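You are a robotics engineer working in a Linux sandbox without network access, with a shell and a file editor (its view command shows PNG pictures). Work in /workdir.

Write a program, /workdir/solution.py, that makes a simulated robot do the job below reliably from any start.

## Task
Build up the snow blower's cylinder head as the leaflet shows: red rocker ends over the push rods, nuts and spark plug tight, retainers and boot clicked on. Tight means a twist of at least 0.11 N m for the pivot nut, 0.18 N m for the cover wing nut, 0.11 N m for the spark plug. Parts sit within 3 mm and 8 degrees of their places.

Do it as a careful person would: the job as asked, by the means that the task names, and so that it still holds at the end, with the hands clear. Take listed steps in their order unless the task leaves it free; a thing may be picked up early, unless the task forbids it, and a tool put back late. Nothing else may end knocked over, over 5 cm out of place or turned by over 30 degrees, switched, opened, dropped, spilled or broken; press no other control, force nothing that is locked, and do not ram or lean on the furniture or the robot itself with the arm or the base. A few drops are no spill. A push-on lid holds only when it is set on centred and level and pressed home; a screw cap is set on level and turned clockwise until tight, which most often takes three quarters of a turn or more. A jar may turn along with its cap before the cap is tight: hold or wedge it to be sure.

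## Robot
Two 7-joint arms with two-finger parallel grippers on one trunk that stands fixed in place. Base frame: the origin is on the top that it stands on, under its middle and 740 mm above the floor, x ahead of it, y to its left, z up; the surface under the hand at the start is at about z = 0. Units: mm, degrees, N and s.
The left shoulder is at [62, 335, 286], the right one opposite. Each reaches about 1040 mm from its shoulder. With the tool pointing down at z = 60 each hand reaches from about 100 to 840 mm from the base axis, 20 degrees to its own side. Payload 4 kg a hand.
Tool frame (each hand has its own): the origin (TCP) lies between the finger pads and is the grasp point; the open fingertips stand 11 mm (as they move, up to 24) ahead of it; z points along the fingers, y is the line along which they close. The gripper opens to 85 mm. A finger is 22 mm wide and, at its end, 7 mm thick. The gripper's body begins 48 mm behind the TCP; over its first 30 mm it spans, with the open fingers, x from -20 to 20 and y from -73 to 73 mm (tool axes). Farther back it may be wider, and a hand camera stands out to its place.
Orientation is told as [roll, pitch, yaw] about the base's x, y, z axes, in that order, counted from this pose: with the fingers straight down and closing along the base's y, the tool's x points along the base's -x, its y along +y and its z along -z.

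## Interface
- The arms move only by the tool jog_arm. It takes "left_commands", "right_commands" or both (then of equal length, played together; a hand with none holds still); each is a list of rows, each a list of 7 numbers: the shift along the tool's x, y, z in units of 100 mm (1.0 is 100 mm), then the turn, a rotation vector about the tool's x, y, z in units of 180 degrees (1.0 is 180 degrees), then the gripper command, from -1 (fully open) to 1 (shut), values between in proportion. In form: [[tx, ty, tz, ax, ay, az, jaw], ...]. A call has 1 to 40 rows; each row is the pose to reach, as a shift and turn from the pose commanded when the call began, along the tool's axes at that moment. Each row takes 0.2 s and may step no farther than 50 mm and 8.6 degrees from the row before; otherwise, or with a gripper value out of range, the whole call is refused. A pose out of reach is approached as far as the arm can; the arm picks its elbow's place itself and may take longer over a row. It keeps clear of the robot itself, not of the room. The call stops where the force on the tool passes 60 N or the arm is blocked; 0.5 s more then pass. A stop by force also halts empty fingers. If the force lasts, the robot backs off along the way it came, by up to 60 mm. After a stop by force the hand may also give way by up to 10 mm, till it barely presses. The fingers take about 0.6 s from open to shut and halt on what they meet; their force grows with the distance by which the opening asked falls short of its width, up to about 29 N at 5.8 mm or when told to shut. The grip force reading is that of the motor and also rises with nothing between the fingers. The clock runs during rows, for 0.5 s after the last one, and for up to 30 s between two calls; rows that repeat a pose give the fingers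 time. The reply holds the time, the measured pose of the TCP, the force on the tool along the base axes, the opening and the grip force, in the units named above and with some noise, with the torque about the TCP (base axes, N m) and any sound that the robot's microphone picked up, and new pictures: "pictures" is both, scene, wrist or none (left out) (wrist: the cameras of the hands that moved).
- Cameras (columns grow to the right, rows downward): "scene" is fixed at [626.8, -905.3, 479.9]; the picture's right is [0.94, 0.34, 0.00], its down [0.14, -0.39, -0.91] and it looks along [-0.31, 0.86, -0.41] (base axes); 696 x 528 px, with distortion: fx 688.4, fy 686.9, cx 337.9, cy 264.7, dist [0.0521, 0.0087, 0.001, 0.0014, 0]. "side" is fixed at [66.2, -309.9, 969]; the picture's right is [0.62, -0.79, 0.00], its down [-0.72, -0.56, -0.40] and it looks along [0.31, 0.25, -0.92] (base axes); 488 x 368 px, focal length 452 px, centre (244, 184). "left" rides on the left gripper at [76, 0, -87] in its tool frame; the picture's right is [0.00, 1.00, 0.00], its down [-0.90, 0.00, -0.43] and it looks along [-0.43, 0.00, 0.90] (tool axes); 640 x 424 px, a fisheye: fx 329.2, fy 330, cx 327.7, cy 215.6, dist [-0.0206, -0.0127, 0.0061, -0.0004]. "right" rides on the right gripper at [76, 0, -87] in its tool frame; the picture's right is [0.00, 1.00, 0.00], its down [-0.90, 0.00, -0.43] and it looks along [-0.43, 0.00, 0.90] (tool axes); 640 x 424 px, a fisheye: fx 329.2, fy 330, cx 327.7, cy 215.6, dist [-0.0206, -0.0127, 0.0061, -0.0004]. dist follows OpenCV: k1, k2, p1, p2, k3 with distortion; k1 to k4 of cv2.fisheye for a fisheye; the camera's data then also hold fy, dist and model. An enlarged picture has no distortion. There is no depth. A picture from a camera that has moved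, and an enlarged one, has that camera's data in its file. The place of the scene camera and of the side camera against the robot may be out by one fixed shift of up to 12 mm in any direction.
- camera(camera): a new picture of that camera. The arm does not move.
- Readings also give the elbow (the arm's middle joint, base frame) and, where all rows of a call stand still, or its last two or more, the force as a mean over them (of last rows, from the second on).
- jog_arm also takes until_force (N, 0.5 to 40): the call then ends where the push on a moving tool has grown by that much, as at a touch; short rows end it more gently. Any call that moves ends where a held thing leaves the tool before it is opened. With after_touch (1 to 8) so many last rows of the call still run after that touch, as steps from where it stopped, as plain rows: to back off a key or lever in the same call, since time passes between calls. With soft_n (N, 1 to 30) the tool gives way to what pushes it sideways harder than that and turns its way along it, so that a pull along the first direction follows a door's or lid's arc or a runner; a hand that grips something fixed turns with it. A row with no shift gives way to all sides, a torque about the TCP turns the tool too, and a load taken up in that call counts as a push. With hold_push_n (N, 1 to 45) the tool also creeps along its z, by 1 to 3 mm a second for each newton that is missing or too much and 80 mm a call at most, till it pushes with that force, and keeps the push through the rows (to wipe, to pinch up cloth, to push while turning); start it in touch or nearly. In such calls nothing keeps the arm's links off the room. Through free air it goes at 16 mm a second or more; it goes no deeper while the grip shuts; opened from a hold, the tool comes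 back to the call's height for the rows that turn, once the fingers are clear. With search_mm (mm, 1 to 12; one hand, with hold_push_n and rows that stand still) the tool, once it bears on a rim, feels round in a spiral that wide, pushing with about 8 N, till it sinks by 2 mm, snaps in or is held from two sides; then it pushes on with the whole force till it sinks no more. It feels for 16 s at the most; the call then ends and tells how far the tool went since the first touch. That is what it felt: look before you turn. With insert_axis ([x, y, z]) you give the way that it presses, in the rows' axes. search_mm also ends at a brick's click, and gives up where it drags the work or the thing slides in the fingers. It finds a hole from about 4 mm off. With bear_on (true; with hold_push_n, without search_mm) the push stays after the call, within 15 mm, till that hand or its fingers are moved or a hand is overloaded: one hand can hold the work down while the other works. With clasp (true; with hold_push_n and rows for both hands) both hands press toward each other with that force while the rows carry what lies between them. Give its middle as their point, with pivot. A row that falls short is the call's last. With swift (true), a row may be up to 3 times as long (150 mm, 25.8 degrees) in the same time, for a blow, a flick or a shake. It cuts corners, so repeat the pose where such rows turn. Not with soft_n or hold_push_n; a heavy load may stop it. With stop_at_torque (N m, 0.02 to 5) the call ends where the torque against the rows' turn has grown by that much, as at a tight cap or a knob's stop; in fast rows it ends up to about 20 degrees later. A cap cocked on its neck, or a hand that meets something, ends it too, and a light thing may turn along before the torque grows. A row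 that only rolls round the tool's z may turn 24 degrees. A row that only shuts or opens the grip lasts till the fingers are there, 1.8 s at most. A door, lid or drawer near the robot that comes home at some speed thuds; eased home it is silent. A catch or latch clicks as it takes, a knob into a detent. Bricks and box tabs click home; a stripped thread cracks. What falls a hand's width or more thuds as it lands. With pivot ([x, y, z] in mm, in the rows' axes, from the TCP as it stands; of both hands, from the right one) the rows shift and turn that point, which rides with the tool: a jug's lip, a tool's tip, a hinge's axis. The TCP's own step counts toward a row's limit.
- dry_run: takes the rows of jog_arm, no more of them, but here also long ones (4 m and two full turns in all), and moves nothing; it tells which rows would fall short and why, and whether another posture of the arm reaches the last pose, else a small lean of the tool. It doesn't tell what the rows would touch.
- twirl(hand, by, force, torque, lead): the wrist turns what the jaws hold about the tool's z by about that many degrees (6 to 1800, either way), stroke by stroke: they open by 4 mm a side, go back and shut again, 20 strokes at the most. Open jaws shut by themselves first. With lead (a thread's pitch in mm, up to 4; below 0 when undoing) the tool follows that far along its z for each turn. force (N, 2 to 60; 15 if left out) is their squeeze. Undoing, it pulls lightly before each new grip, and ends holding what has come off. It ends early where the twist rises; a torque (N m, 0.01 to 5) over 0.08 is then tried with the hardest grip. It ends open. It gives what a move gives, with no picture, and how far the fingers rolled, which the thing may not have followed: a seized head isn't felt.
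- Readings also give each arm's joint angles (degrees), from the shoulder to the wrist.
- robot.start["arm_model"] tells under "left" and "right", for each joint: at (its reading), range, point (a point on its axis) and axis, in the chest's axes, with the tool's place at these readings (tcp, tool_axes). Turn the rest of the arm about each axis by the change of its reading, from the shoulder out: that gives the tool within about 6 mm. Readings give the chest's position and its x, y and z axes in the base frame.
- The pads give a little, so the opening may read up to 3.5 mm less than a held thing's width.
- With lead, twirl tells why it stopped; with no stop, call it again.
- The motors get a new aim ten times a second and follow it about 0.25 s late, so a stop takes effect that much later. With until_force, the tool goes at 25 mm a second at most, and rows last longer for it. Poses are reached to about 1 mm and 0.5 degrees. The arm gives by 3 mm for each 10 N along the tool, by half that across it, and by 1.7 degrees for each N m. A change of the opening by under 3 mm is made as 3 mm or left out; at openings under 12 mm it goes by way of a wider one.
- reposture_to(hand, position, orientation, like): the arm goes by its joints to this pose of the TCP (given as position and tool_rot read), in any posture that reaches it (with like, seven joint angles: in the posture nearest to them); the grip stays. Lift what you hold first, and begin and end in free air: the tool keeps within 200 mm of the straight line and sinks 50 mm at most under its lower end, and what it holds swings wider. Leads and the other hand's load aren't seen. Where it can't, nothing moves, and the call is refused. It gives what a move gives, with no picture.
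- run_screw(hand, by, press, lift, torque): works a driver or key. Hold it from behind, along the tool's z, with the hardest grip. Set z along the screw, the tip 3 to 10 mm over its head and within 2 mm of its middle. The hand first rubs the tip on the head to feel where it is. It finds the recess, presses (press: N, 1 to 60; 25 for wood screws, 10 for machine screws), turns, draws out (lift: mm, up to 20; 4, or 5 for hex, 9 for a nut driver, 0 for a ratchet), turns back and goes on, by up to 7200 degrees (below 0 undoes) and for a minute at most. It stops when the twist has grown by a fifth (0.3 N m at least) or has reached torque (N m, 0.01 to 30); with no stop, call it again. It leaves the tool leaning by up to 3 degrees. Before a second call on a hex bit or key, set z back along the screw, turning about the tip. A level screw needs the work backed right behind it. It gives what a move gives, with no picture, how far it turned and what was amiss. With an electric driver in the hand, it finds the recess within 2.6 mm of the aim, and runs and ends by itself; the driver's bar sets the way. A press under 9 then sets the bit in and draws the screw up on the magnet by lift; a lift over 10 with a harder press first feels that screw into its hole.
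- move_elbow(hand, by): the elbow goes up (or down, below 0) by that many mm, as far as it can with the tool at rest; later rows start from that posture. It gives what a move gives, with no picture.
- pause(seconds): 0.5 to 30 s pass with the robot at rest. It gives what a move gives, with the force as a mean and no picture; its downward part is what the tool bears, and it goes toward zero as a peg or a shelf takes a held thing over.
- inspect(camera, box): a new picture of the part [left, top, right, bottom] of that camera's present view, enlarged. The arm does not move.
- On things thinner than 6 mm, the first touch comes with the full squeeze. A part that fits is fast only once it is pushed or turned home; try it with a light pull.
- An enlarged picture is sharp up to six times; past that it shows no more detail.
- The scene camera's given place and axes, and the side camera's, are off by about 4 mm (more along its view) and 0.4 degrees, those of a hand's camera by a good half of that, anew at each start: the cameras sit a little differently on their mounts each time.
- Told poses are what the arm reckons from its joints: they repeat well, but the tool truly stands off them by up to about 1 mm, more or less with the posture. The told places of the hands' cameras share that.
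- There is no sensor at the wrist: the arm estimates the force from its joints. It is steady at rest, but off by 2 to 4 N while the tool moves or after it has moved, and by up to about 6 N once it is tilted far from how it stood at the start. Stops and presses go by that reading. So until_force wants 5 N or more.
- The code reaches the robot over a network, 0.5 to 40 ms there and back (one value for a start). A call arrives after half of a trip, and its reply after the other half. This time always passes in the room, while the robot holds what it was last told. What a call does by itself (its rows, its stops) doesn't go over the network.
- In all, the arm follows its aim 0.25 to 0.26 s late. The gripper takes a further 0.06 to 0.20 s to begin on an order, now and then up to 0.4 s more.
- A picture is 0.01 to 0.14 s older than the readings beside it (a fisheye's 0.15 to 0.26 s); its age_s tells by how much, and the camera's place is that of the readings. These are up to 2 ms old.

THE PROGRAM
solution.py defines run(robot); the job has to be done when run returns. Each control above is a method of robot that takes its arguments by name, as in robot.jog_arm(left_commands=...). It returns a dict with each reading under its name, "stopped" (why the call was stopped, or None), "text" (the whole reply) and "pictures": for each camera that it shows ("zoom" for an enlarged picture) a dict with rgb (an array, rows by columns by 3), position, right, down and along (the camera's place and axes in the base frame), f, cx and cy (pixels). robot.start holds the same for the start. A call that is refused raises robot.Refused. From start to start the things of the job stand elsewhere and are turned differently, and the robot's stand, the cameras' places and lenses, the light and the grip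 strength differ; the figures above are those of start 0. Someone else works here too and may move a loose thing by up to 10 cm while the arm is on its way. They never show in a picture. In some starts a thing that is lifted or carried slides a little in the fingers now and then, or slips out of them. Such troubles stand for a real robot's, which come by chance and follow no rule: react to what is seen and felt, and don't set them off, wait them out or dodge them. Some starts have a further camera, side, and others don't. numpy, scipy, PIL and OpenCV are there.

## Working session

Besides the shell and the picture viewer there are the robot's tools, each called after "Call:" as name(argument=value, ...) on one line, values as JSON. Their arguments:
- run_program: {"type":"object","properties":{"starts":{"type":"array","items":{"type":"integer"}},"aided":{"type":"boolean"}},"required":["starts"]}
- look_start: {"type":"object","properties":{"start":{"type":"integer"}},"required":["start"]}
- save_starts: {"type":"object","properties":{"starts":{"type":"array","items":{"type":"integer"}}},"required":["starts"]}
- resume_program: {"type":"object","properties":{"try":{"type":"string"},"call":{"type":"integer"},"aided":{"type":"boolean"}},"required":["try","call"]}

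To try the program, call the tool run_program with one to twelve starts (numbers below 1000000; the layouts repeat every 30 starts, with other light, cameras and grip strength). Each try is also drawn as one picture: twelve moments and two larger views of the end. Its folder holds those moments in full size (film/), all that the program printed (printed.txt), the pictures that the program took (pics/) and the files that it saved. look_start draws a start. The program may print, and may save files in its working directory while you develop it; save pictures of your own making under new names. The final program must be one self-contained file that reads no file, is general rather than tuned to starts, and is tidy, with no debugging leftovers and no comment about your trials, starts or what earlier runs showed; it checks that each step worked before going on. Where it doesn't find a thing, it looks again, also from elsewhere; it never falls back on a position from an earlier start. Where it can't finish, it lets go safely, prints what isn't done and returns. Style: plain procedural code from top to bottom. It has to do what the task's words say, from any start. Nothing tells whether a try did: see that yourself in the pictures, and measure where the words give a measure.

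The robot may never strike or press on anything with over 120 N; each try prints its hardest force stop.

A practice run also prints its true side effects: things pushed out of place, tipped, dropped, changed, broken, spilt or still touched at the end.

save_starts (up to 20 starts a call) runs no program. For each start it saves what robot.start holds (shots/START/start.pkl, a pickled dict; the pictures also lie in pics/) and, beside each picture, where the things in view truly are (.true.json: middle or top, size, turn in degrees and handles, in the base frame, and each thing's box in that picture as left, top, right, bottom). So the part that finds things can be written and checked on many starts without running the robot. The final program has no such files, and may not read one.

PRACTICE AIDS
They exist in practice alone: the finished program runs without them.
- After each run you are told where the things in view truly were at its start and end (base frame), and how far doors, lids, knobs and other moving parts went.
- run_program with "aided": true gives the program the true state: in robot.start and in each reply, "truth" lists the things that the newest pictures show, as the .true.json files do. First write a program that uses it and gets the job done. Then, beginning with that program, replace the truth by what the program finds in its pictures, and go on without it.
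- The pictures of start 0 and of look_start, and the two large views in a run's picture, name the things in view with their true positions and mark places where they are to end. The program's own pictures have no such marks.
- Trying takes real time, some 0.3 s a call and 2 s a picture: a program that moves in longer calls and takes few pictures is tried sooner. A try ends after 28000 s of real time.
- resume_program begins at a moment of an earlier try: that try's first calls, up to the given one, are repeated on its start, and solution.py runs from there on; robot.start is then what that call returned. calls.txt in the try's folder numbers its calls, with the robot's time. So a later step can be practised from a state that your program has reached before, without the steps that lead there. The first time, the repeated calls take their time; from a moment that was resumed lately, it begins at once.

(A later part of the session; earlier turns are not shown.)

Call:
run_program(starts=[240,241,242,245,247,248,249,250,251,254,256,258], aided=false)

```text
start 240: the program ran to its end; ended at 1741 s after 904 calls; force stops 0; side effects: none; picture: runs/034_start240/film.png
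truly, at the start (base frame, mm): cylinder head middle [354.0, -170.0, 72.0], turned -45.0 degrees; valve spring middle [139.0, -81.0, 11.0], turned -70.0 degrees; push rod middle [187.0, 110.0, 45.0], turned -45.0 degrees; rocker arm middle [182.0, 60.0, 19.0], turned 59.0 degrees; valve spring middle [183.0, -112.0, 11.0], turned 39.0 degrees; push rod middle [301.0, -4.0, 45.0], turned -45.0 degrees; rocker arm middle [289.0, 56.0, 15.0], turned -103.0 degrees; valve cover middle [522.0, -390.0, 52.0], turned -99.0 degrees; spring retainer middle [81.0, 17.0, 16.0], turned 26.0 degrees; pivot nut middle [167.0, 132.0, 7.0], turned -173.0 degrees; spring retainer middle [214.0, -90.0, 16.0], turned -45.0 degrees; pivot nut middle [263.0, 1.0, 19.0], turned -141.0 degrees; cover wing nut middle [414.0, -341.0, 9.0], turned 160.0 degrees; spark plug middle [543.0, -194.0, 14.0], turned 15.0 degrees; plug boot middle [495.0, -258.0, 22.0], turned 58.0 degrees; parts board middle [541.0, -329.0, 12.0], turned -45.0 degrees
truly, at the end (base frame, mm): cylinder head middle [353.0, -170.0, 72.0], turned -45.0 degrees; valve spring middle [332.0, -190.0, 63.0], turned -64.0 degrees; push rod middle [375.0, -149.0, 53.0], turned -122.0 degrees; rocker arm middle [319.0, -135.0, 93.0], turned -46.0 degrees; valve spring middle [299.0, -157.0, 63.0], turned -146.0 degrees; push rod middle [341.0, -114.0, 53.0], turned -119.0 degrees; rocker arm middle [354.0, -169.0, 93.0], turned -46.0 degrees; valve cover middle [337.0, -153.0, 92.0], turned -45.0 degrees; spring retainer middle [298.0, -157.0, 78.0], turned -93.0 degrees; pivot nut middle [319.0, -136.0, 104.0], turned 153.0 degrees; spring retainer middle [332.0, -191.0, 78.0], turned -76.0 degrees; pivot nut middle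 [353.0, -170.0, 104.0], turned 114.0 degrees; cover wing nut middle [336.0, -153.0, 140.0], turned -93.0 degrees; spark plug middle [400.0, -217.0, 74.0], turned -48.0 degrees; plug boot middle [400.0, -217.0, 94.0], turned -135.0 degrees; parts board middle [541.0, -329.0, 12.0], turned -45.0 degrees
The cylinder head is built up.

start 241: the program ran to its end; ended at 1704 s after 903 calls; force stops 0; side effects: none; picture: runs/034_start241/film.png
truly, at the start (base frame, mm): cylinder head middle [358.0, -238.0, 72.0], turned -49.0 degrees; valve spring middle [128.0, -129.0, 11.0], turned -43.0 degrees; push rod middle [187.0, 39.0, 45.0], turned -45.0 degrees; rocker arm middle [271.0, 16.0, 7.0], turned -17.0 degrees; valve spring middle [209.0, -107.0, 23.0], turned 65.0 degrees; push rod middle [301.0, -74.0, 45.0], turned -45.0 degrees; rocker arm middle [270.0, -101.0, 19.0], turned -121.0 degrees; valve cover middle [506.0, -517.0, 49.0], turned -81.0 degrees; spring retainer middle [117.0, -31.0, 16.0], turned 73.0 degrees; pivot nut middle [123.0, 28.0, 8.0], turned -137.0 degrees; spring retainer middle [66.0, -42.0, 10.0], turned -125.0 degrees; pivot nut middle [213.0, -23.0, 19.0], turned -40.0 degrees; cover wing nut middle [432.0, -409.0, 21.0], turned 81.0 degrees; spark plug middle [594.0, -309.0, 9.0], turned 35.0 degrees; plug boot middle [477.0, -355.0, 22.0], turned -41.0 degrees; parts board middle [541.0, -400.0, 12.0], turned -45.0 degrees
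truly, at the end (base frame, mm): cylinder head middle [358.0, -238.0, 72.0], turned -49.0 degrees; valve spring middle [305.0, -222.0, 63.0], turned 92.0 degrees; push rod middle [380.0, -219.0, 53.0], turned -121.0 degrees; rocker arm middle [327.0, -202.0, 93.0], turned -49.0 degrees; valve spring middle [336.0, -258.0, 63.0], turned 144.0 degrees; push rod middle [349.0, -183.0, 53.0], turned -109.0 degrees; rocker arm middle [359.0, -238.0, 93.0], turned -49.0 degrees; valve cover middle [343.0, -220.0, 92.0], turned -48.0 degrees; spring retainer middle [336.0, -258.0, 78.0], turned 10.0 degrees; pivot nut middle [326.0, -202.0, 104.0], turned -18.0 degrees; spring retainer middle [304.0, -222.0, 78.0], turned -174.0 degrees; pivot nut middle [358.0, -238.0, 104.0], turned -37.0 degrees; cover wing nut middle [342.0, -220.0, 140.0], turned 84.0 degrees; spark plug middle [402.0, -288.0, 74.0], turned -138.0 degrees; plug boot middle [402.0, -288.0, 94.0], turned -109.0 degrees; parts board middle [541.0, -399.0, 12.0], turned -45.0 degrees
The cylinder head is built up.

start 242: the program did not end by itself; ended at 1351 s after 728 calls; force stops 0; side effects: none; picture: runs/034_start242/film.png
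truly, at the start (base frame, mm): cylinder head middle [441.0, -149.0, 72.0], turned -135.0 degrees; valve spring middle [107.0, -40.0, 11.0], turned -72.0 degrees; push rod middle [187.0, 110.0, 45.0], turned -45.0 degrees; rocker arm middle [201.0, 48.0, 19.0], turned -45.0 degrees; valve spring middle [221.0, -82.0, 23.0], turned 56.0 degrees; push rod middle [301.0, -4.0, 45.0], turned -45.0 degrees; rocker arm middle [292.0, 54.0, 16.0], turned 173.0 degrees; valve cover middle [582.0, -368.0, 52.0], turned -43.0 degrees; spring retainer middle [234.0, -2.0, 16.0], turned -128.0 degrees; pivot nut middle [168.0, 90.0, 19.0], turned -49.0 degrees; spring retainer middle [205.0, -129.0, 4.0], turned 26.0 degrees; pivot nut middle [293.0, -35.0, 19.0], turned 129.0 degrees; cover wing nut middle [525.0, -299.0, 21.0], turned -156.0 degrees; spark plug middle [564.0, -203.0, 9.0], turned 74.0 degrees; plug boot middle [431.0, -449.0, 10.0], turned -137.0 degrees; parts board middle [547.0, -335.0, 12.0], turned -43.0 degrees
truly, at the end (base frame, mm): cylinder head middle [441.0, -149.0, 72.0], turned -135.0 degrees; valve spring middle [420.0, -127.0, 63.0], turned -64.0 degrees; push rod middle [462.0, -171.0, 53.0], turned -11.0 degrees; rocker arm middle [440.0, -149.0, 93.0], turned -136.0 degrees; valve spring middle [452.0, -93.0, 63.0], turned 33.0 degrees; push rod middle [495.0, -136.0, 53.0], turned -32.0 degrees; rocker arm middle [474.0, -115.0, 93.0], turned -136.0 degrees; valve cover middle [439.0, -160.0, 115.0], turned 17.0 degrees; spring retainer middle [419.0, -128.0, 78.0], turned 138.0 degrees; pivot nut middle [474.0, -115.0, 104.0], turned -88.0 degrees; spring retainer middle [453.0, -94.0, 78.0], turned 82.0 degrees; pivot nut middle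 [441.0, -149.0, 104.0], turned 101.0 degrees; cover wing nut middle [525.0, -299.0, 21.0], turned -156.0 degrees; spark plug middle [394.0, -196.0, 74.0], turned -165.0 degrees; plug boot middle [431.0, -449.0, 10.0], turned -137.0 degrees; parts board middle [547.0, -335.0, 12.0], turned -43.0 degrees

start 245: the program ran to its end; ended at 1668 s after 883 calls; force stops 0; side effects: none; picture: runs/034_start245/film.png
truly, at the start (base frame, mm): cylinder head middle [354.0, -170.0, 72.0], turned -45.0 degrees; valve spring middle [116.0, -42.0, 11.0], turned 138.0 degrees; push rod middle [187.0, 110.0, 45.0], turned -45.0 degrees; rocker arm middle [201.0, 48.0, 19.0], turned -45.0 degrees; valve spring middle [154.0, -100.0, 10.0], turned 139.0 degrees; push rod middle [301.0, -4.0, 45.0], turned -45.0 degrees; rocker arm middle [239.0, 10.0, 19.0], turned -45.0 degrees; valve cover middle [579.0, -382.0, 52.0], turned -56.0 degrees; spring retainer middle [101.0, 23.0, 16.0], turned -45.0 degrees; pivot nut middle [257.0, 90.0, 7.0], turned 87.0 degrees; spring retainer middle [214.0, -90.0, 16.0], turned -45.0 degrees; pivot nut middle [257.0, -47.0, 19.0], turned -45.0 degrees; cover wing nut middle [463.0, -359.0, 21.0], turned 121.0 degrees; spark plug middle [438.0, -288.0, 22.0], turned 77.0 degrees; plug boot middle [482.0, -426.0, 20.0], turned -137.0 degrees; parts board middle [552.0, -342.0, 12.0], turned -56.0 degrees
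truly, at the end (base frame, mm): cylinder head middle [354.0, -170.0, 72.0], turned -45.0 degrees; valve spring middle [333.0, -190.0, 63.0], turned 74.0 degrees; push rod middle [375.0, -149.0, 53.0], turned -89.0 degrees; rocker arm middle [354.0, -169.0, 93.0], turned -46.0 degrees; valve spring middle [299.0, -156.0, 63.0], turned -99.0 degrees; push rod middle [341.0, -114.0, 53.0], turned -105.0 degrees; rocker arm middle [320.0, -135.0, 93.0], turned -46.0 degrees; valve cover middle [337.0, -152.0, 92.0], turned -45.0 degrees; spring retainer middle [298.0, -157.0, 78.0], turned -23.0 degrees; pivot nut middle [320.0, -136.0, 104.0], turned 119.0 degrees; spring retainer middle [332.0, -191.0, 78.0], turned 3.0 degrees; pivot nut middle [354.0, -170.0, 104.0], turned -156.0 degrees; cover wing nut middle [337.0, -153.0, 140.0], turned 79.0 degrees; spark plug middle [400.0, -216.0, 74.0], turned -135.0 degrees; plug boot middle [400.0, -216.0, 94.0], turned -107.0 degrees; parts board middle [552.0, -342.0, 12.0], turned -56.0 degrees
The cylinder head is built up.

start 247: the program ran to its end; ended at 1752 s after 910 calls; force stops 0; side effects: none; picture: runs/034_start247/film.png
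truly, at the start (base frame, mm): cylinder head middle [353.0, -203.0, 72.0], turned -129.0 degrees; valve spring middle [139.0, -14.0, 23.0], turned -45.0 degrees; push rod middle [187.0, 110.0, 45.0], turned -45.0 degrees; rocker arm middle [201.0, 48.0, 19.0], turned -45.0 degrees; valve spring middle [133.0, -80.0, 10.0], turned 139.0 degrees; push rod middle [301.0, -4.0, 45.0], turned -45.0 degrees; rocker arm middle [239.0, 10.0, 19.0], turned -45.0 degrees; valve cover middle [559.0, -402.0, 52.0], turned 62.0 degrees; spring retainer middle [95.0, 12.0, 16.0], turned -161.0 degrees; pivot nut middle [176.0, 139.0, 7.0], turned 41.0 degrees; spring retainer middle [116.0, 51.0, 16.0], turned 85.0 degrees; pivot nut middle [166.0, 67.0, 19.0], turned 175.0 degrees; cover wing nut middle [460.0, -345.0, 21.0], turned 0.0 degrees; spark plug middle [553.0, -268.0, 22.0], turned -11.0 degrees; plug boot middle [516.0, -296.0, 22.0], turned -176.0 degrees; parts board middle [541.0, -329.0, 12.0], turned -45.0 degrees
truly, at the end (base frame, mm): cylinder head middle [353.0, -202.0, 72.0], turned -129.0 degrees; valve spring middle [330.0, -183.0, 63.0], turned -65.0 degrees; push rod middle [376.0, -221.0, 53.0], turned 168.0 degrees; rocker arm middle [384.0, -165.0, 93.0], turned -130.0 degrees; valve spring middle [360.0, -146.0, 63.0], turned 27.0 degrees; push rod middle [407.0, -184.0, 53.0], turned -127.0 degrees; rocker arm middle [354.0, -203.0, 93.0], turned -131.0 degrees; valve cover middle [369.0, -183.0, 92.0], turned 51.0 degrees; spring retainer middle [360.0, -146.0, 78.0], turned -51.0 degrees; pivot nut middle [353.0, -202.0, 104.0], turned -58.0 degrees; spring retainer middle [330.0, -183.0, 78.0], turned -15.0 degrees; pivot nut middle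 [383.0, -165.0, 104.0], turned 66.0 degrees; cover wing nut middle [368.0, -183.0, 140.0], turned -103.0 degrees; spark plug middle [311.0, -253.0, 74.0], turned -55.0 degrees; plug boot middle [311.0, -253.0, 94.0], turned 121.0 degrees; parts board middle [541.0, -329.0, 12.0], turned -45.0 degrees
The cylinder head is built up.

start 248: the program ran to its end; ended at 1846 s after 938 calls; force stops 0; side effects: none; picture: runs/034_start248/film.png
truly, at the start (base frame, mm): cylinder head middle [317.0, -76.0, 72.0], turned -109.0 degrees; valve spring middle [68.0, 57.0, 23.0], turned -45.0 degrees; push rod middle [117.0, 180.0, 45.0], turned -45.0 degrees; rocker arm middle [182.0, 16.0, 19.0], turned -134.0 degrees; valve spring middle [106.0, 18.0, 23.0], turned -45.0 degrees; push rod middle [230.0, 67.0, 45.0], turned -45.0 degrees; rocker arm middle [165.0, 113.0, 19.0], turned -27.0 degrees; valve cover middle [525.0, -305.0, 52.0], turned -52.0 degrees; spring retainer middle [1.0, 83.0, 11.0], turned 68.0 degrees; pivot nut middle [235.0, 121.0, 8.0], turned -46.0 degrees; spring retainer middle [38.0, 165.0, 4.0], turned -58.0 degrees; pivot nut middle [199.0, 60.0, 19.0], turned -45.0 degrees; cover wing nut middle [441.0, -248.0, 21.0], turned 126.0 degrees; spark plug middle [553.0, -208.0, 22.0], turned 92.0 degrees; plug boot middle [432.0, -316.0, 22.0], turned 171.0 degrees; parts board middle [496.0, -267.0, 12.0], turned -52.0 degrees
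truly, at the end (base frame, mm): cylinder head middle [318.0, -75.0, 72.0], turned -108.0 degrees; valve spring middle [290.0, -66.0, 63.0], turned -113.0 degrees; push rod middle [346.0, -84.0, 53.0], turned -151.0 degrees; rocker arm middle [318.0, -76.0, 93.0], turned -109.0 degrees; valve spring middle [304.0, -20.0, 63.0], turned 57.0 degrees; push rod middle [361.0, -39.0, 53.0], turned -111.0 degrees; rocker arm middle [334.0, -30.0, 93.0], turned -109.0 degrees; valve cover middle [325.0, -52.0, 92.0], turned 72.0 degrees; spring retainer middle [305.0, -20.0, 78.0], turned 165.0 degrees; pivot nut middle [333.0, -30.0, 104.0], turned 40.0 degrees; spring retainer middle [290.0, -66.0, 78.0], turned 26.0 degrees; pivot nut middle [318.0, -75.0, 104.0], turned -4.0 degrees; cover wing nut middle [326.0, -53.0, 140.0], turned 93.0 degrees; spark plug middle [297.0, -138.0, 74.0], turned 117.0 degrees; plug boot middle [297.0, -138.0, 94.0], turned 180.0 degrees; parts board middle [496.0, -267.0, 12.0], turned -52.0 degrees
The cylinder head is built up.

start 249: the program ran to its end; ended at 1428 s after 754 calls; force stops 0; side effects: none; picture: runs/034_start249/film.png
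truly, at the start (base frame, mm): cylinder head middle [336.0, -183.0, 72.0], turned -46.0 degrees; valve spring middle [139.0, -78.0, 11.0], turned -171.0 degrees; push rod middle [187.0, 110.0, 45.0], turned -45.0 degrees; rocker arm middle [201.0, 48.0, 19.0], turned -45.0 degrees; valve spring middle [177.0, -52.0, 23.0], turned -45.0 degrees; push rod middle [301.0, -4.0, 45.0], turned -45.0 degrees; rocker arm middle [239.0, 10.0, 19.0], turned -45.0 degrees; valve cover middle [549.0, -385.0, 52.0], turned -127.0 degrees; spring retainer middle [97.0, 6.0, 16.0], turned -51.0 degrees; pivot nut middle [136.0, 74.0, 19.0], turned -85.0 degrees; spring retainer middle [214.0, -90.0, 16.0], turned -45.0 degrees; pivot nut middle [257.0, -47.0, 19.0], turned -45.0 degrees; cover wing nut middle [450.0, -323.0, 21.0], turned -45.0 degrees; spark plug middle [467.0, -235.0, 22.0], turned -55.0 degrees; plug boot middle [432.0, -369.0, 10.0], turned -123.0 degrees; parts board middle [541.0, -329.0, 12.0], turned -45.0 degrees
truly, at the end (base frame, mm): cylinder head middle [336.0, -183.0, 72.0], turned -46.0 degrees; valve spring middle [314.0, -203.0, 63.0], turned -161.0 degrees; push rod middle [358.0, -162.0, 53.0], turned -88.0 degrees; rocker arm middle [303.0, -148.0, 93.0], turned -47.0 degrees; valve spring middle [281.0, -169.0, 63.0], turned -115.0 degrees; push rod middle [324.0, -128.0, 53.0], turned -47.0 degrees; rocker arm middle [337.0, -182.0, 93.0], turned -47.0 degrees; valve cover middle [320.0, -165.0, 92.0], turned -46.0 degrees; spring retainer middle [281.0, -169.0, 78.0], turned -7.0 degrees; pivot nut middle [303.0, -148.0, 104.0], turned 62.0 degrees; spring retainer middle [314.0, -204.0, 78.0], turned -132.0 degrees; pivot nut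 middle [336.0, -183.0, 104.0], turned -169.0 degrees; cover wing nut middle [319.0, -166.0, 140.0], turned -96.0 degrees; spark plug middle [382.0, -230.0, 74.0], turned -46.0 degrees; plug boot middle [382.0, -230.0, 94.0], turned -74.0 degrees; parts board middle [541.0, -329.0, 12.0], turned -45.0 degrees
The cylinder head is built up.

start 250: the program ran to its end; ended at 1454 s after 771 calls; force stops 0; side effects: head plug is still touched; picture: runs/034_start250/film.png
truly, at the start (base frame, mm): cylinder head middle [303.0, -58.0, 72.0], turned 40.0 degrees; valve spring middle [105.0, -35.0, 11.0], turned 115.0 degrees; push rod middle [117.0, 180.0, 45.0], turned -45.0 degrees; rocker arm middle [92.0, 209.0, 7.0], turned -19.0 degrees; valve spring middle [80.0, 76.0, 23.0], turned -115.0 degrees; push rod middle [230.0, 67.0, 45.0], turned -45.0 degrees; rocker arm middle [168.0, 81.0, 19.0], turned -45.0 degrees; valve cover middle [500.0, -326.0, 52.0], turned -9.0 degrees; spring retainer middle [118.0, 125.0, 16.0], turned -74.0 degrees; pivot nut middle [73.0, 136.0, 19.0], turned -45.0 degrees; spring retainer middle [158.0, 151.0, 16.0], turned 78.0 degrees; pivot nut middle [225.0, 21.0, 8.0], turned 45.0 degrees; cover wing nut middle [358.0, -281.0, 14.0], turned 60.0 degrees; spark plug middle [355.0, -181.0, 9.0], turned 111.0 degrees; plug boot middle [444.0, -234.0, 22.0], turned -105.0 degrees; leaflet middle [550.0, 11.0, 133.0], turned -46.0 degrees
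truly, at the end (base frame, mm): cylinder head middle [303.0, -58.0, 72.0], turned 39.0 degrees; valve spring middle [285.0, -112.0, 63.0], turned 96.0 degrees; push rod middle [283.0, -35.0, 53.0], turned -18.0 degrees; rocker arm middle [266.0, -89.0, 93.0], turned 38.0 degrees; valve spring middle [322.0, -81.0, 63.0], turned 149.0 degrees; push rod middle [246.0, -65.0, 53.0], turned 18.0 degrees; rocker arm middle [302.0, -57.0, 93.0], turned 39.0 degrees; valve cover middle [500.0, -326.0, 52.0], turned -9.0 degrees; spring retainer middle [322.0, -82.0, 78.0], turned 161.0 degrees; pivot nut middle [303.0, -58.0, 104.0], turned -75.0 degrees; spring retainer middle [285.0, -112.0, 78.0], turned 82.0 degrees; pivot nut middle [265.0, -89.0, 104.0], turned -165.0 degrees; cover wing nut middle [358.0, -281.0, 14.0], turned 60.0 degrees; spark plug middle [323.0, -312.0, 356.0], turned 24.0 degrees; plug boot middle [444.0, -234.0, 22.0], turned -105.0 degrees; parts board middle [470.0, -258.0, 12.0], turned -45.0 degrees
Not finished: there is no room to set the plug down. Still to be fitted: plug, cover, wing nut, boot.
The hand could not be drawn back: there is no room to set the plug down.

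start 251: the program ran to its end; ended at 1728 s after 923 calls; force stops 0; side effects: none; picture: runs/034_start251/film.png
truly, at the start (base frame, mm): cylinder head middle [400.0, -129.0, 72.0], turned 138.0 degrees; valve spring middle [100.0, -37.0, 11.0], turned -168.0 degrees; push rod middle [187.0, 110.0, 45.0], turned -45.0 degrees; rocker arm middle [201.0, 48.0, 19.0], turned -45.0 degrees; valve spring middle [156.0, -47.0, 23.0], turned -2.0 degrees; push rod middle [301.0, -4.0, 45.0], turned -45.0 degrees; rocker arm middle [291.0, 78.0, 7.0], turned -80.0 degrees; valve cover middle [589.0, -368.0, 52.0], turned -39.0 degrees; spring retainer middle [101.0, 23.0, 16.0], turned -45.0 degrees; pivot nut middle [144.0, 66.0, 19.0], turned -45.0 degrees; spring retainer middle [214.0, -90.0, 16.0], turned -45.0 degrees; pivot nut middle [257.0, -47.0, 19.0], turned -45.0 degrees; cover wing nut middle [481.0, -364.0, 21.0], turned -43.0 degrees; spark plug middle [577.0, -250.0, 19.0], turned 58.0 degrees; plug boot middle [503.0, -320.0, 22.0], turned -74.0 degrees; parts board middle [552.0, -338.0, 12.0], turned -39.0 degrees
truly, at the end (base frame, mm): cylinder head middle [401.0, -129.0, 72.0], turned 138.0 degrees; valve spring middle [456.0, -139.0, 63.0], turned 91.0 degrees; push rod middle [381.0, -151.0, 53.0], turned -95.0 degrees; rocker arm middle [400.0, -130.0, 93.0], turned 136.0 degrees; valve spring middle [421.0, -108.0, 63.0], turned 89.0 degrees; push rod middle [416.0, -183.0, 53.0], turned -60.0 degrees; rocker arm middle [436.0, -161.0, 93.0], turned 136.0 degrees; valve cover middle [419.0, -146.0, 92.0], turned -42.0 degrees; spring retainer middle [456.0, -140.0, 78.0], turned -50.0 degrees; pivot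 nut middle [436.0, -162.0, 104.0], turned -158.0 degrees; spring retainer middle [421.0, -107.0, 78.0], turned -32.0 degrees; pivot nut middle [401.0, -129.0, 104.0], turned -160.0 degrees; cover wing nut middle [418.0, -146.0, 140.0], turned -97.0 degrees; spark plug middle [352.0, -85.0, 74.0], turned -52.0 degrees; plug boot middle [352.0, -85.0, 94.0], turned -2.0 degrees; parts board middle [552.0, -338.0, 12.0], turned -39.0 degrees
The cylinder head is built up.

start 254: the program ran to its end; ended at 1613 s after 871 calls; force stops 0; side effects: none; picture: runs/034_start254/film.png
truly, at the start (base frame, mm): cylinder head middle [267.0, -99.0, 72.0], turned -41.0 degrees; valve spring middle [113.0, 42.0, 23.0], turned -158.0 degrees; push rod middle [117.0, 180.0, 45.0], turned -45.0 degrees; rocker arm middle [130.0, 119.0, 19.0], turned -45.0 degrees; valve spring middle [89.0, 11.0, 23.0], turned 111.0 degrees; push rod middle [230.0, 67.0, 45.0], turned -45.0 degrees; rocker arm middle [168.0, 81.0, 19.0], turned -45.0 degrees; valve cover middle [410.0, -352.0, 48.0], turned -142.0 degrees; spring retainer middle [30.0, 94.0, 16.0], turned -45.0 degrees; pivot nut middle [91.0, 153.0, 19.0], turned -112.0 degrees; spring retainer middle [237.0, 108.0, 10.0], turned 98.0 degrees; pivot nut middle [202.0, 55.0, 19.0], turned 97.0 degrees; cover wing nut middle [380.0, -252.0, 21.0], turned -45.0 degrees; spark plug middle [468.0, -102.0, 9.0], turned 6.0 degrees; plug boot middle [422.0, -210.0, 32.0], turned -45.0 degrees; leaflet middle [599.0, -15.0, 133.0], turned -41.0 degrees
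truly, at the end (base frame, mm): cylinder head middle [266.0, -99.0, 72.0], turned -41.0 degrees; valve spring middle [211.0, -90.0, 63.0], turned 154.0 degrees; push rod middle [286.0, -76.0, 53.0], turned -73.0 degrees; rocker arm middle [267.0, -98.0, 93.0], turned -43.0 degrees; valve spring middle [247.0, -121.0, 63.0], turned 174.0 degrees; push rod middle [250.0, -45.0, 53.0], turned -62.0 degrees; rocker arm middle [230.0, -66.0, 93.0], turned -41.0 degrees; valve cover middle [248.0, -82.0, 92.0], turned 139.0 degrees; spring retainer middle [210.0, -90.0, 78.0], turned -91.0 degrees; pivot nut middle [230.0, -67.0, 104.0], turned -84.0 degrees; spring retainer middle [247.0, -121.0, 78.0], turned -149.0 degrees; pivot nut middle [266.0, -99.0, 104.0], turned -14.0 degrees; cover wing nut middle [248.0, -83.0, 140.0], turned -77.0 degrees; spark plug middle [316.0, -142.0, 74.0], turned 79.0 degrees; plug boot middle [316.0, -142.0, 94.0], turned -56.0 degrees; parts board middle [470.0, -258.0, 12.0], turned -45.0 degrees
The cylinder head is built up.

start 256: the program ran to its end; ended at 1549 s after 794 calls; force stops 0; side effects: none; picture: runs/034_start256/film.png
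truly, at the start (base frame, mm): cylinder head middle [284.0, -211.0, 72.0], turned -137.0 degrees; valve spring middle [135.0, -70.0, 11.0], turned -116.0 degrees; push rod middle [187.0, 110.0, 45.0], turned -45.0 degrees; rocker arm middle [244.0, 85.0, 19.0], turned 46.0 degrees; valve spring middle [177.0, -52.0, 23.0], turned -45.0 degrees; push rod middle [301.0, -4.0, 45.0], turned -45.0 degrees; rocker arm middle [239.0, 10.0, 19.0], turned -45.0 degrees; valve cover middle [559.0, -342.0, 52.0], turned 138.0 degrees; spring retainer middle [101.0, 23.0, 16.0], turned -45.0 degrees; pivot nut middle [181.0, 146.0, 7.0], turned 36.0 degrees; spring retainer middle [233.0, -89.0, 16.0], turned -177.0 degrees; pivot nut middle [328.0, -17.0, 7.0], turned -82.0 degrees; cover wing nut middle [480.0, -303.0, 21.0], turned -151.0 degrees; spark plug middle [503.0, -258.0, 22.0], turned -90.0 degrees; plug boot middle [477.0, -420.0, 10.0], turned 179.0 degrees; parts board middle [541.0, -329.0, 12.0], turned -45.0 degrees
truly, at the end (base frame, mm): cylinder head middle [284.0, -211.0, 72.0], turned -137.0 degrees; valve spring middle [300.0, -156.0, 63.0], turned -59.0 degrees; push rod middle [305.0, -233.0, 53.0], turned 140.0 degrees; rocker arm middle [321.0, -179.0, 93.0], turned -138.0 degrees; valve spring middle [265.0, -189.0, 63.0], turned -88.0 degrees; push rod middle [341.0, -200.0, 53.0], turned 176.0 degrees; rocker arm middle [285.0, -212.0, 93.0], turned -138.0 degrees; valve cover middle [302.0, -195.0, 92.0], turned -137.0 degrees; spring retainer middle [300.0, -157.0, 78.0], turned 38.0 degrees; pivot nut middle [320.0, -179.0, 104.0], turned -99.0 degrees; spring retainer middle [264.0, -189.0, 78.0], turned 179.0 degrees; pivot nut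 middle [284.0, -211.0, 104.0], turned -19.0 degrees; cover wing nut middle [302.0, -195.0, 140.0], turned -178.0 degrees; spark plug middle [236.0, -256.0, 74.0], turned 178.0 degrees; plug boot middle [236.0, -256.0, 94.0], turned -96.0 degrees; parts board middle [201.0, 10.0, 16.0], turned -45.0 degrees
The cylinder head is built up.

start 258: the program ran to its end; ended at 1687 s after 870 calls; force stops 0; side effects: none; picture: runs/034_start258/film.png
truly, at the start (base frame, mm): cylinder head middle [396.0, -263.0, 72.0], turned 137.0 degrees; valve spring middle [99.0, -174.0, 11.0], turned 139.0 degrees; push rod middle [187.0, -32.0, 45.0], turned -45.0 degrees; rocker arm middle [201.0, -93.0, 19.0], turned -45.0 degrees; valve spring middle [156.0, -192.0, 23.0], turned 169.0 degrees; push rod middle [301.0, -145.0, 45.0], turned -45.0 degrees; rocker arm middle [231.0, -124.0, 19.0], turned -73.0 degrees; valve cover middle [584.0, -515.0, 52.0], turned -49.0 degrees; spring retainer middle [101.0, -118.0, 16.0], turned -45.0 degrees; pivot nut middle [141.0, -108.0, 19.0], turned 30.0 degrees; spring retainer middle [214.0, -231.0, 16.0], turned -45.0 degrees; pivot nut middle [242.0, -212.0, 19.0], turned 140.0 degrees; cover wing nut middle [513.0, -561.0, 21.0], turned -52.0 degrees; spark plug middle [465.0, -423.0, 22.0], turned -106.0 degrees; plug boot middle [428.0, -515.0, 10.0], turned -155.0 degrees; parts board middle [553.0, -479.0, 12.0], turned -49.0 degrees
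truly, at the end (base frame, mm): cylinder head middle [397.0, -263.0, 72.0], turned 136.0 degrees; valve spring middle [417.0, -242.0, 63.0], turned 178.0 degrees; push rod middle [376.0, -285.0, 53.0], turned -80.0 degrees; rocker arm middle [431.0, -297.0, 93.0], turned 135.0 degrees; valve spring middle [452.0, -274.0, 63.0], turned 134.0 degrees; push rod middle [411.0, -317.0, 53.0], turned -40.0 degrees; rocker arm middle [396.0, -263.0, 93.0], turned 136.0 degrees; valve cover middle [414.0, -280.0, 92.0], turned -44.0 degrees; spring retainer middle [452.0, -274.0, 78.0], turned -71.0 degrees; pivot nut middle [431.0, -296.0, 104.0], turned -142.0 degrees; spring retainer middle [417.0, -241.0, 78.0], turned -71.0 degrees; pivot nut middle [397.0, -263.0, 104.0], turned -140.0 degrees; cover wing nut middle [414.0, -280.0, 140.0], turned -118.0 degrees; spark plug middle [349.0, -217.0, 74.0], turned 1.0 degrees; plug boot middle [349.0, -217.0, 94.0], turned 2.0 degrees; parts board middle [553.0, -479.0, 12.0], turned -49.0 degrees
The cylinder head is built up.
```

```bash
cd /workdir; ls runs/034_start242 runs/034_start250; echo ---; cat runs/034_start242/printed.txt | tail -30; echo ---; tail -25 runs/034_start242/calls.txt | cut -c1-260; echo; echo --- 250; cat runs/034_start250/printed.txt; tail -60 runs/034_start250/calls.txt | cut -c1-200
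```

```text
runs/034_start242:
calls.txt
film
film.png
pics
printed.txt
solution.py

runs/034_start250:
calls.txt
film
film.png
pics
printed.txt
solution.py
---
---
704 1229.5 s jog_arm
705 1246.6 s jog_arm
706 1248.2 s jog_arm
707 1251.2 s jog_arm
708 1251.2 s inspect
709 1251.5 s inspect
710 1253.2 s jog_arm
711 1254.8 s jog_arm
712 1264.2 s jog_arm
713 1265.3 s jog_arm
714 1266.4 s jog_arm
715 1266.4 s inspect
716 1266.6 s inspect
717 1268.3 s jog_arm
718 1269.9 s jog_arm
719 1287.0 s jog_arm
720 1289.7 s jog_arm
721 1294.1 s jog_arm
722 1306.3 s jog_arm
723 1313.0 s jog_arm
724 1318.9 s jog_arm
725 1325.3 s jog_arm
726 1342.1 s jog_arm
727 1347.1 s jog_arm
728 1350.6 s inspect

--- 250
Not finished: there is no room to set the plug down. Still to be fitted: plug, cover, wing nut, boot.
The hand could not be drawn back: there is no room to set the plug down.
707 1249.3 s jog_arm
708 1254.8 s jog_arm
709 1254.9 s inspect
710 1256.2 s jog_arm
711 1257.5 s jog_arm
712 1258.6 s jog_arm
713 1260.0 s jog_arm
714 1261.3 s jog_arm
715 1262.8 s jog_arm
716 1262.8 s inspect
717 1267.0 s jog_arm
718 1267.1 s inspect
719 1272.8 s jog_arm
720 1272.8 s inspect
721 1274.0 s jog_arm
722 1275.2 s jog_arm
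723 1276.5 s jog_arm
724 1277.5 s jog_arm
725 1278.8 s jog_arm
726 1280.2 s jog_arm
727 1280.2 s inspect
728 1281.5 s jog_arm
729 1282.8 s jog_arm
730 1284.0 s jog_arm
731 1285.3 s jog_arm
732 1286.6 s jog_arm
733 1287.9 s jog_arm
734 1288.0 s inspect
735 1292.2 s jog_arm
736 1292.2 s inspect
737 1311.3 s jog_arm
738 1316.9 s jog_arm
739 1322.4 s jog_arm
740 1327.2 s jog_arm
741 1331.7 s reposture_to
742 1332.7 s jog_arm
743 1335.7 s reposture_to
744 1337.1 s jog_arm
745 1337.1 s inspect
746 1338.3 s jog_arm
747 1339.5 s jog_arm
748 1340.4 s jog_arm
749 1341.4 s jog_arm
750 1342.7 s jog_arm
751 1348.7 s jog_arm
752 1350.0 s move_elbow
753 1351.9 s jog_arm
754 1353.0 s move_elbow
755 1354.3 s move_elbow
756 1355.6 s jog_arm
757 1356.5 s move_elbow
758 1357.4 s jog_arm
759 1360.9 s reposture_to
760 1363.7 s jog_arm
761 1383.5 s jog_arm
762 1388.9 s jog_arm
763 1420.0 s jog_arm
764 1451.1 s jog_arm
765 1452.5 s jog_arm
766 1453.8 s jog_arm
```

View /workdir/runs/034_start242/film.png

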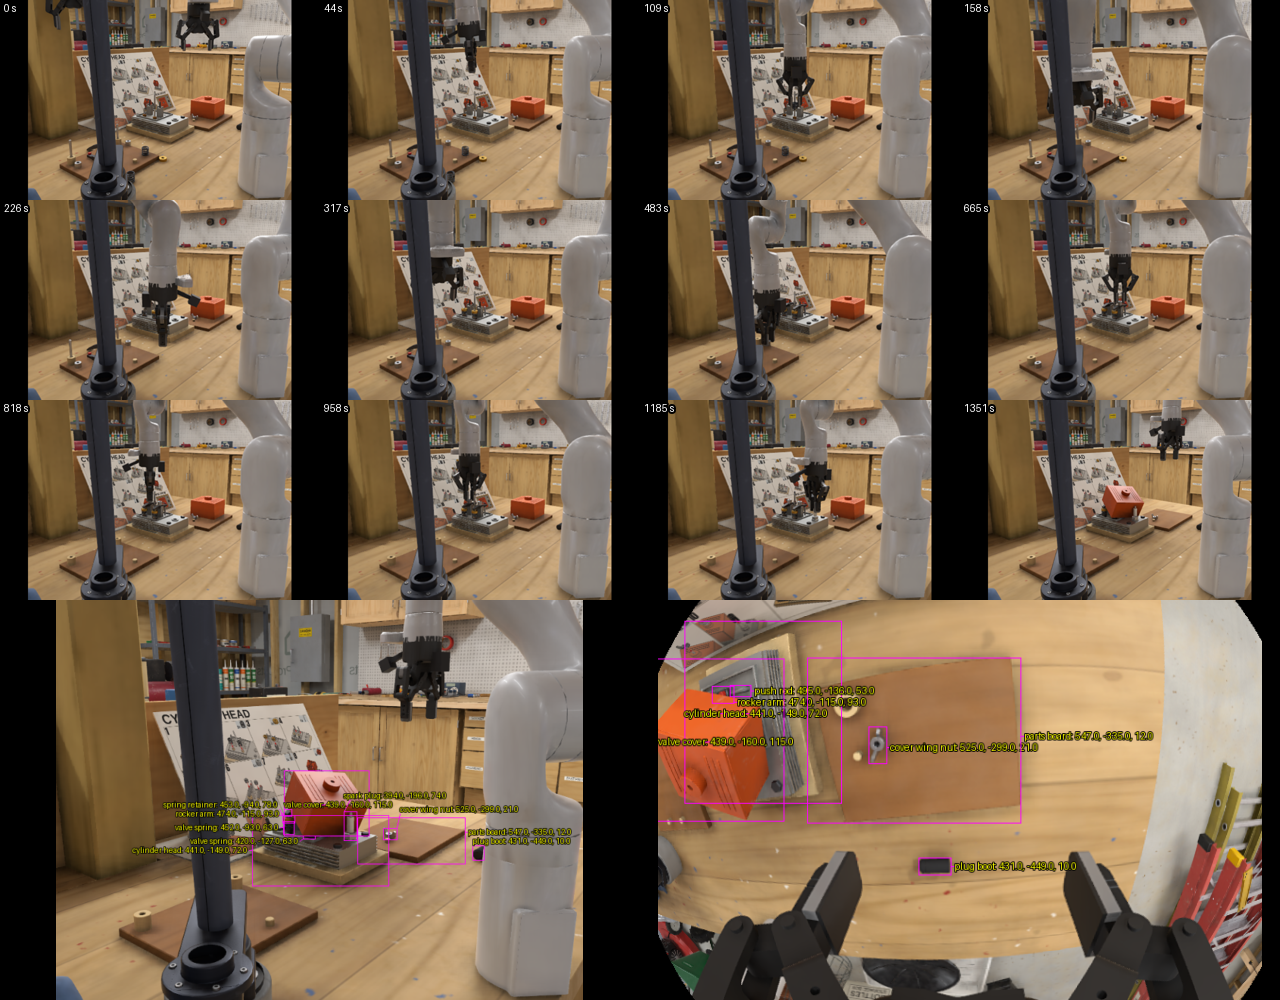

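View /workdir/runs/034_start250/film.png

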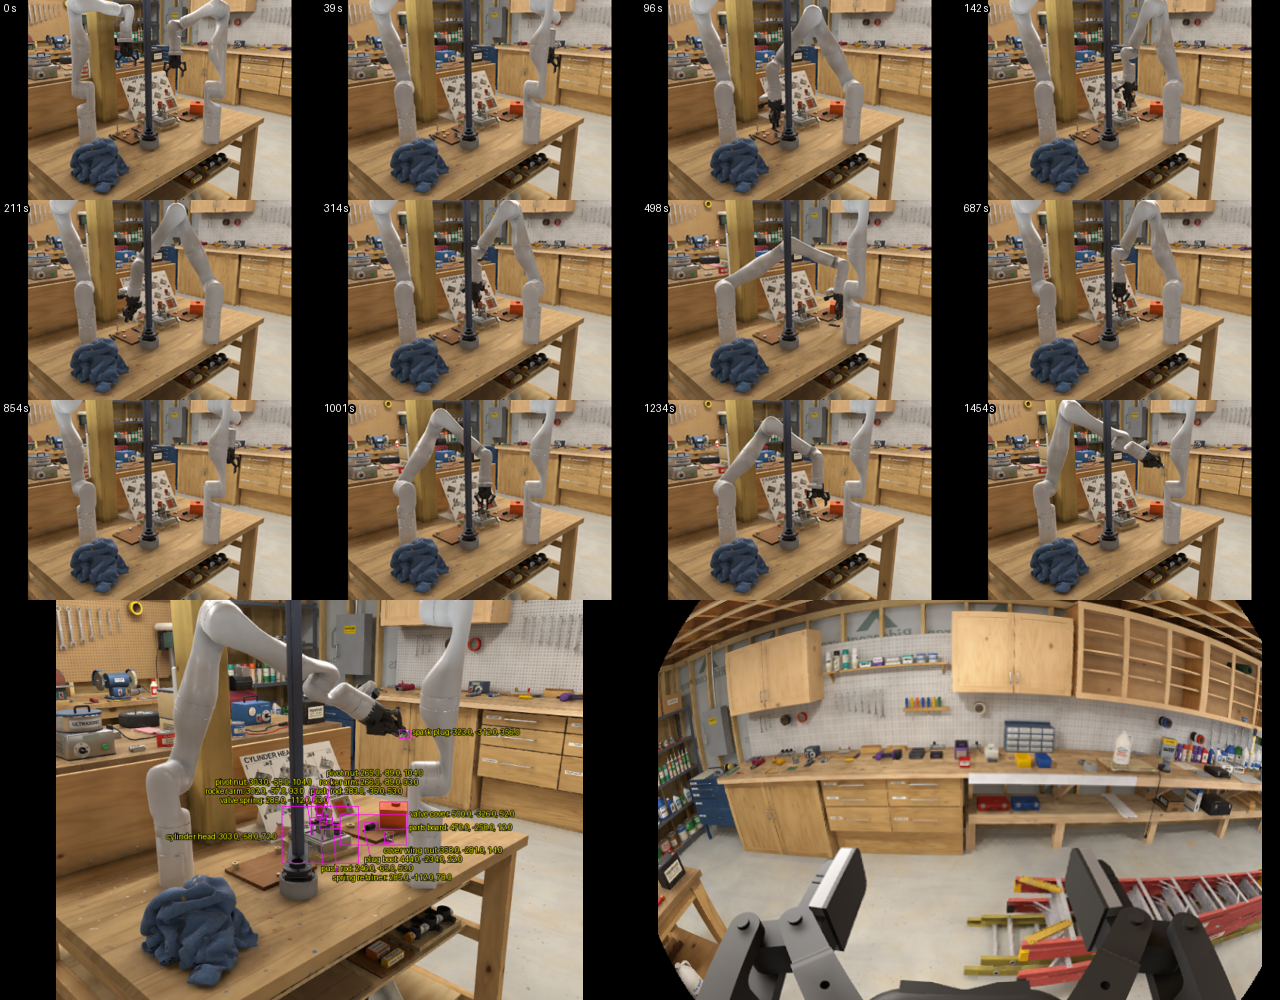

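```bash
cd /workdir; ls -l --time-style=full-iso runs/034_start242/pics | tail -6; ls -l --time-style=full-iso runs/034_start242 runs/034_start258 | cut -c24-; ls runs/034_start250/pics | tail -8; cat $(ls runs/034_start242/pics/*.json | tail -1); echo; sed -n '/^def look_at(/,/^# ---/p;/^def forget(/,/^def /p;/^def unexplained(/,/^def orient/p' solution.py | head -120; sed -n '/^def update_parts\|^def take_stock/,/^# ---/p' solution.py | head -5;  sed -n 1476,1626p solution.py
```

```text
-rw-r--r-- 1 agent agent    200 1970-01-01 00:00:00.000000000 +0000 773_zoom.json
-rw-r--r-- 1 agent agent 656262 1970-01-01 00:00:00.000000000 +0000 773_zoom.png
-rw-r--r-- 1 agent agent    199 1970-01-01 00:00:00.000000000 +0000 774_zoom.json
-rw-r--r-- 1 agent agent 653866 1970-01-01 00:00:00.000000000 +0000 774_zoom.png
-rw-r--r-- 1 agent agent    200 1970-01-01 00:00:00.000000000 +0000 787_zoom.json
-rw-r--r-- 1 agent agent 594245 1970-01-01 00:00:00.000000000 +0000 787_zoom.png


t   14571 1970-01-01 00:00:00.000000000 +0000 calls.txt
t    4096 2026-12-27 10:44:48.674615467 +0000 film
t 1458112 1970-01-01 00:00:00.000000000 +0000 film.png
t   12288 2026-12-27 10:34:34.478589562 +0000 pics
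t       0 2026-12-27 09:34:55.909081210 +0000 printed.txt
t  131310 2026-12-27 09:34:55.400729006 +0000 solution.py



t   17601 1970-01-01 00:00:00.000000000 +0000 calls.txt
t    4096 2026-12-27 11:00:22.866654870 +0000 film
t 1622471 1970-01-01 00:00:00.000000000 +0000 film.png
t   16384 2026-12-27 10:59:02.797780973 +0000 pics
t      31 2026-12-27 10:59:09.214821363 +0000 printed.txt
t  131310 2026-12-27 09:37:36.073680808 +0000 solution.py
784_zoom.json
784_zoom.png
791_zoom.json
791_zoom.png
793_zoom.json
793_zoom.png
803_zoom.json
803_zoom.png
{"position": [648.6, -319.7, 338.6], "right": [0.6442, -0.7648, 0.0006], "down": [-0.6888, -0.5798, 0.4353], "along": [-0.3325, -0.2809, -0.9003], "f": 617.2, "cx": 327.2, "cy": 438.2, "age_s": 0.245}
def look_at(hand, target, radius, distance, count=2, but=(), seen_from=()):
    """Views of the ball round the target from up to this many sides."""
    candidates = []
    for leans in ((-12, 0, 14, 28), (-38, -26, 48)) if distance < 350 else ((0, 14, 28, 40),):
        candidates += viewpoints(hand, target, distance, leans, but)
        chosen = pick_viewpoints(hand, target, candidates, count, 38 if distance < 350 else 25, seen_from)
        if widest_angle([sight_from(T, target) for T in chosen] + [target - eye for eye in seen_from]) > 28:
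            break
    chosen.sort(key=lambda T: roll_of(hand, T))
    if chosen and effort(hand, chosen[-1]) < effort(hand, chosen[0]):
        chosen.reverse()
    views = []
    for T in chosen:
        try:
            travel(hand, T, opening=OPEN)
            views.append(snap(hand, target, radius))
        except (Trouble, state["robot"].Refused) as error:
            state["shunned"].append(T)
    return views


# --------------------------------------------------------------------------------------
def forget(name, last_seen):
    state["lost"][things.pop(name)["kind"]] = last_seen * (1, 1, 0)


def forget_vanished(views):
    """Brings what is known about the loose parts round the centre up to date."""
    forget_vanished(views)
    if "rod" in missing_kinds():
        note_standing_rods(views, centre, radius)
    masks = [unclaimed(view) for view in views]
    for middle, extent in find_sites(views, masks, centre, radius + 40, "orange", (45,)) if "cover" in missing_kinds() else ():
        for sureness, kind, T in identify((middle + 30 * Z, extent), ["cover"], views, masks):
            if sureness > SURE - 0.08:
                add_part(kind, T)
    tried = []
    while True:
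        masks = [unclaimed(view) for view in views]
        fits = []
        for site in find_sites(views, masks, centre, radius):
            if site[1] < 70 and not any(norm(site[0] - middle) < 2.5 and abs(site[1] - extent) < 2.5 for middle, extent in tried):
                kinds = [kind for kind in missing_kinds() if kind != "cover"]
                found = [(sureness + 0.25 * min(1, SHAPES[kind]["radius"] / site[1]), kind, T)
                         for sureness, kind, T in identify(site, kinds, views, masks, tries=2)
                         if sureness > SURE and is_plausible(kind, T)]
                if found:
                    fits.append(max(found, key=lambda fit: fit[0]))
                else:
                    tried.append(site)
        if not [add_part(kind, T) for _, kind, T in sorted(fits, key=lambda fit: -fit[0])].count(True):
            return


def search_round(hand, centre, radius, count=2):
    """Looks for parts round the centre, from other sides than before."""
    earlier = state.setdefault("searched from", {}).setdefault((*np.round(centre[:2] / 60), radius), [])
    views = look_at(hand, centre + 10 * Z, radius + 25, 150 + 1.5 * radius, count, loose_parts(["cover"]), earlier)
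    earlier += [eye_of(view) for view in views]
    for board in WOODEN:
        if views and norm(things[board]["pose"][:3, 3] - centre) < 120:
            match, T = fit_level(board, [things[board]["pose"]], views, bulky())
            if match > 0.3:
                things[board]["pose"] = T
    if views:
        note_parts(views, centre, radius)


def direction_bins(across):
    return np.round(np.arctan2(across[:, 1], across[:, 0]) / np.pi * 8).astype(int) % 8


def stray_edges(view, known):
    """For eight directions, how near each pixel lies to such an edge that the known (shape, pose) pairs don't account for."""
    dx, dy = [cv2.Sobel(np.log(view["smooth"] + 20), -1, *order, scale=0.25) for order in ((1, 0), (0, 1))]
    slopes = [np.linalg.norm(dx * np.cos(a) + dy * np.sin(a), axis=2) for a in np.arange(8) * np.pi / 8]
    slopes = np.float32([np.maximum(0, slopes[i] - 1.5 * slopes[i - 4]) for i in range(8)])
    maps = slopes ** 2 / (slopes ** 2 + 0.12 ** 2)
    for form, T in known:
        edges = edge_evidence(form, T, view, 1, [(other_form["solids"], P) for other_form, P in known if P is not T])
        for (u, v), i in zip(pixels(view, edges["points"]).round().astype(int).tolist(), direction_bins(edges["across"])):
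            for j in (i - 1, i, i - 7):
                cv2.circle(maps[j], (u, v), 5, 0, -1)
    maps = np.array([cv2.GaussianBlur(cv2.dilate(layer, np.ones((7, 7), np.uint8)), (0, 0), 2) for layer in maps])
    return maps - 0.7 * np.array([cv2.blur(layer, (41, 41)) for layer in maps])


def resting_places(kind, R, cloud):
    """Where on the deck's cloud of points a part that is turned by R (in the head's axes) comes to rest, in steps of 3 mm."""
    tops = np.zeros((101, 101))
    np.maximum.at(tops, tuple(np.round(cloud[:, :2] / 3).astype(int).T + 50), cloud[:, 2])
    points = SHAPES[kind]["cloud"] @ R.T
    points = points[np.argsort(points[:, 2])]
    cells, lowest_in_cell = np.unique(np.round(0.8 * points[:, :2] / 3).astype(int), axis=0, return_index=True)
    heights = np.max([tops[22 + i:79 + i, 31 + j:70 + j] - z for (i, j), z in zip(cells, points[lowest_in_cell, 2])], axis=0)
    return np.dstack([*np.mgrid[-84:85:3, -57:58:3], heights]).reshape(-1, 3)


def poses_on_head(kind, views, known):
    """The poses on the head at which a part's outline meets the most stray edges, the best first."""
    head, form = things["head"]["pose"], SHAPES[kind]
    cloud = np.concatenate([apply(on_head(T), other_form["cloud"]) for other_form, T in known])
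    maps, found = [stray_edges(view, known) for view in views], []
    for R in attitudes(kind):
        places, T = apply(head, resting_places(kind, R, cloud)), head @ pose(R, DECK * Z)
        scores = np.zeros(len(places))
        for view, layers in zip(views, maps):
            edges = edge_evidence(form, T, view, 1)
            some = slice(None, None, len(edges["points"]) // 40 + 1)
            u, v = np.clip(pixels(view, places[:, None] + edges["points"][some] - T[:3, 3]).round().astype(int),
                           0, np.array(layers.shape[:0:-1]) - 1).transpose(2, 0, 1)
            scores += layers[direction_bins(edges["across"][some]), v, u].mean(axis=1)
        found.append((scores.max(), pose(T, places[scores.argmax()])))
    return [T for _, T in sorted(found, key=lambda entry: -entry[0])]


def fit_among(kind, T, views, covers):
    """The pose refined on the edges, and the share of its whole outline, hidden or not, that the views confirm."""
    match, T = close_fit(kind, [T], views, firmness_of((3, 3, 3, 10, 10, 10)), covers)
    shown, whole = [sum(len(outline(SHAPES[kind], T, view, hiding)) for view in views) for hiding in (covers, ())]
    return match * shown / (whole + 1), T


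def note_parts_on_head(views, kinds):
    """Notes missing parts that have dropped on the head, where colours tell too little."""
    known = [(SHAPES[thing["kind"]], thing["pose"]) for name, thing in things.items() if name == "head" or "seat" in thing]
    covers = [(form["solids"], T) for form, T in known]
    found = []
    for kind in set(kinds) & set(missing_kinds()) - {"cover"}:
        seats = [things["head"]["pose"] @ pose(None, place) for step, place in STEPS if step == kind and not seated_at(place)]
        fits = [fit_among(kind, T, views, covers) for T in poses_on_head(kind, views, known)[:16] + seats]
        fits += [fit_among(kind, T, views, covers) for T in look_alikes(kind, max(fits, key=lambda fit: fit[0])[1])]
        found += [(match, kind, T) for match, T in fits if match > 0.4]
    any(add_part(kind, T) for _, kind, T in sorted(found, key=lambda fit: -fit[0]))


def search_head(kinds):
    middle = things["head"]["pose"][:3, 3]
    activate(hand_for(middle))
    views = look_at(state["hand"], middle + 60 * Z, 115, 280, 3, list(things), state.get("head seen from", ()))
    state["head seen from"] = [eye_of(view) for view in views[:1]]
    if views:
        match, T = fit_head([things["head"]["pose"]], views)
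        if match > 0.25:
            move_head(T)
            note_parts_on_head(views, kinds)


def hand_for(point):
    """The hand that has the best view of the point, the one at work if it will do."""
    def sides(hand):
        return sum(reach_margin(hand, rolled(hand, point + 110 * Z + 45 * turn(Z * yaw) @ X, -Z, 0)) > 6
                   for yaw in range(0, 360, 45))

    hand = state["hand"]
    return hand if sides(hand) >= min(6, sides(other(hand))) else other(hand)


def search_for(kinds):
    """Looks over the bench, ever wider and with both hands, until no part of these kinds is missing."""
    zones = [(things[name]["pose"][:3, 3], 190) for name in (*WOODEN, "head")]
    outskirts = [(apply(state["bench"], (x, y, 0)), 190) for x, y in ((240, -200), (520, -170), (0, -200), (650, 30),
                                                                      (-170, 30), (40, 170))]
    clues = [(state["lost"][kind], 130) for kind in kinds if kind in state["lost"]]
    for hand, places in (("right", clues + zones), ("right", clues + zones[:2]), ("left", clues + zones[::2]),
                         ("right", outskirts + zones)):
        for centre, radius in places:
            if set(kinds) & set(missing_kinds()):
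                activate(hand_for(centre) if radius < 190 else hand)
                search_round(state["hand"], centre, radius)
        if not set(kinds) & set(missing_kinds()):
            return
        if clues or len(places) > 3:
            search_head(kinds)
    state["mistaken"] = []


# --------------------------------------------------------------------------------------
```

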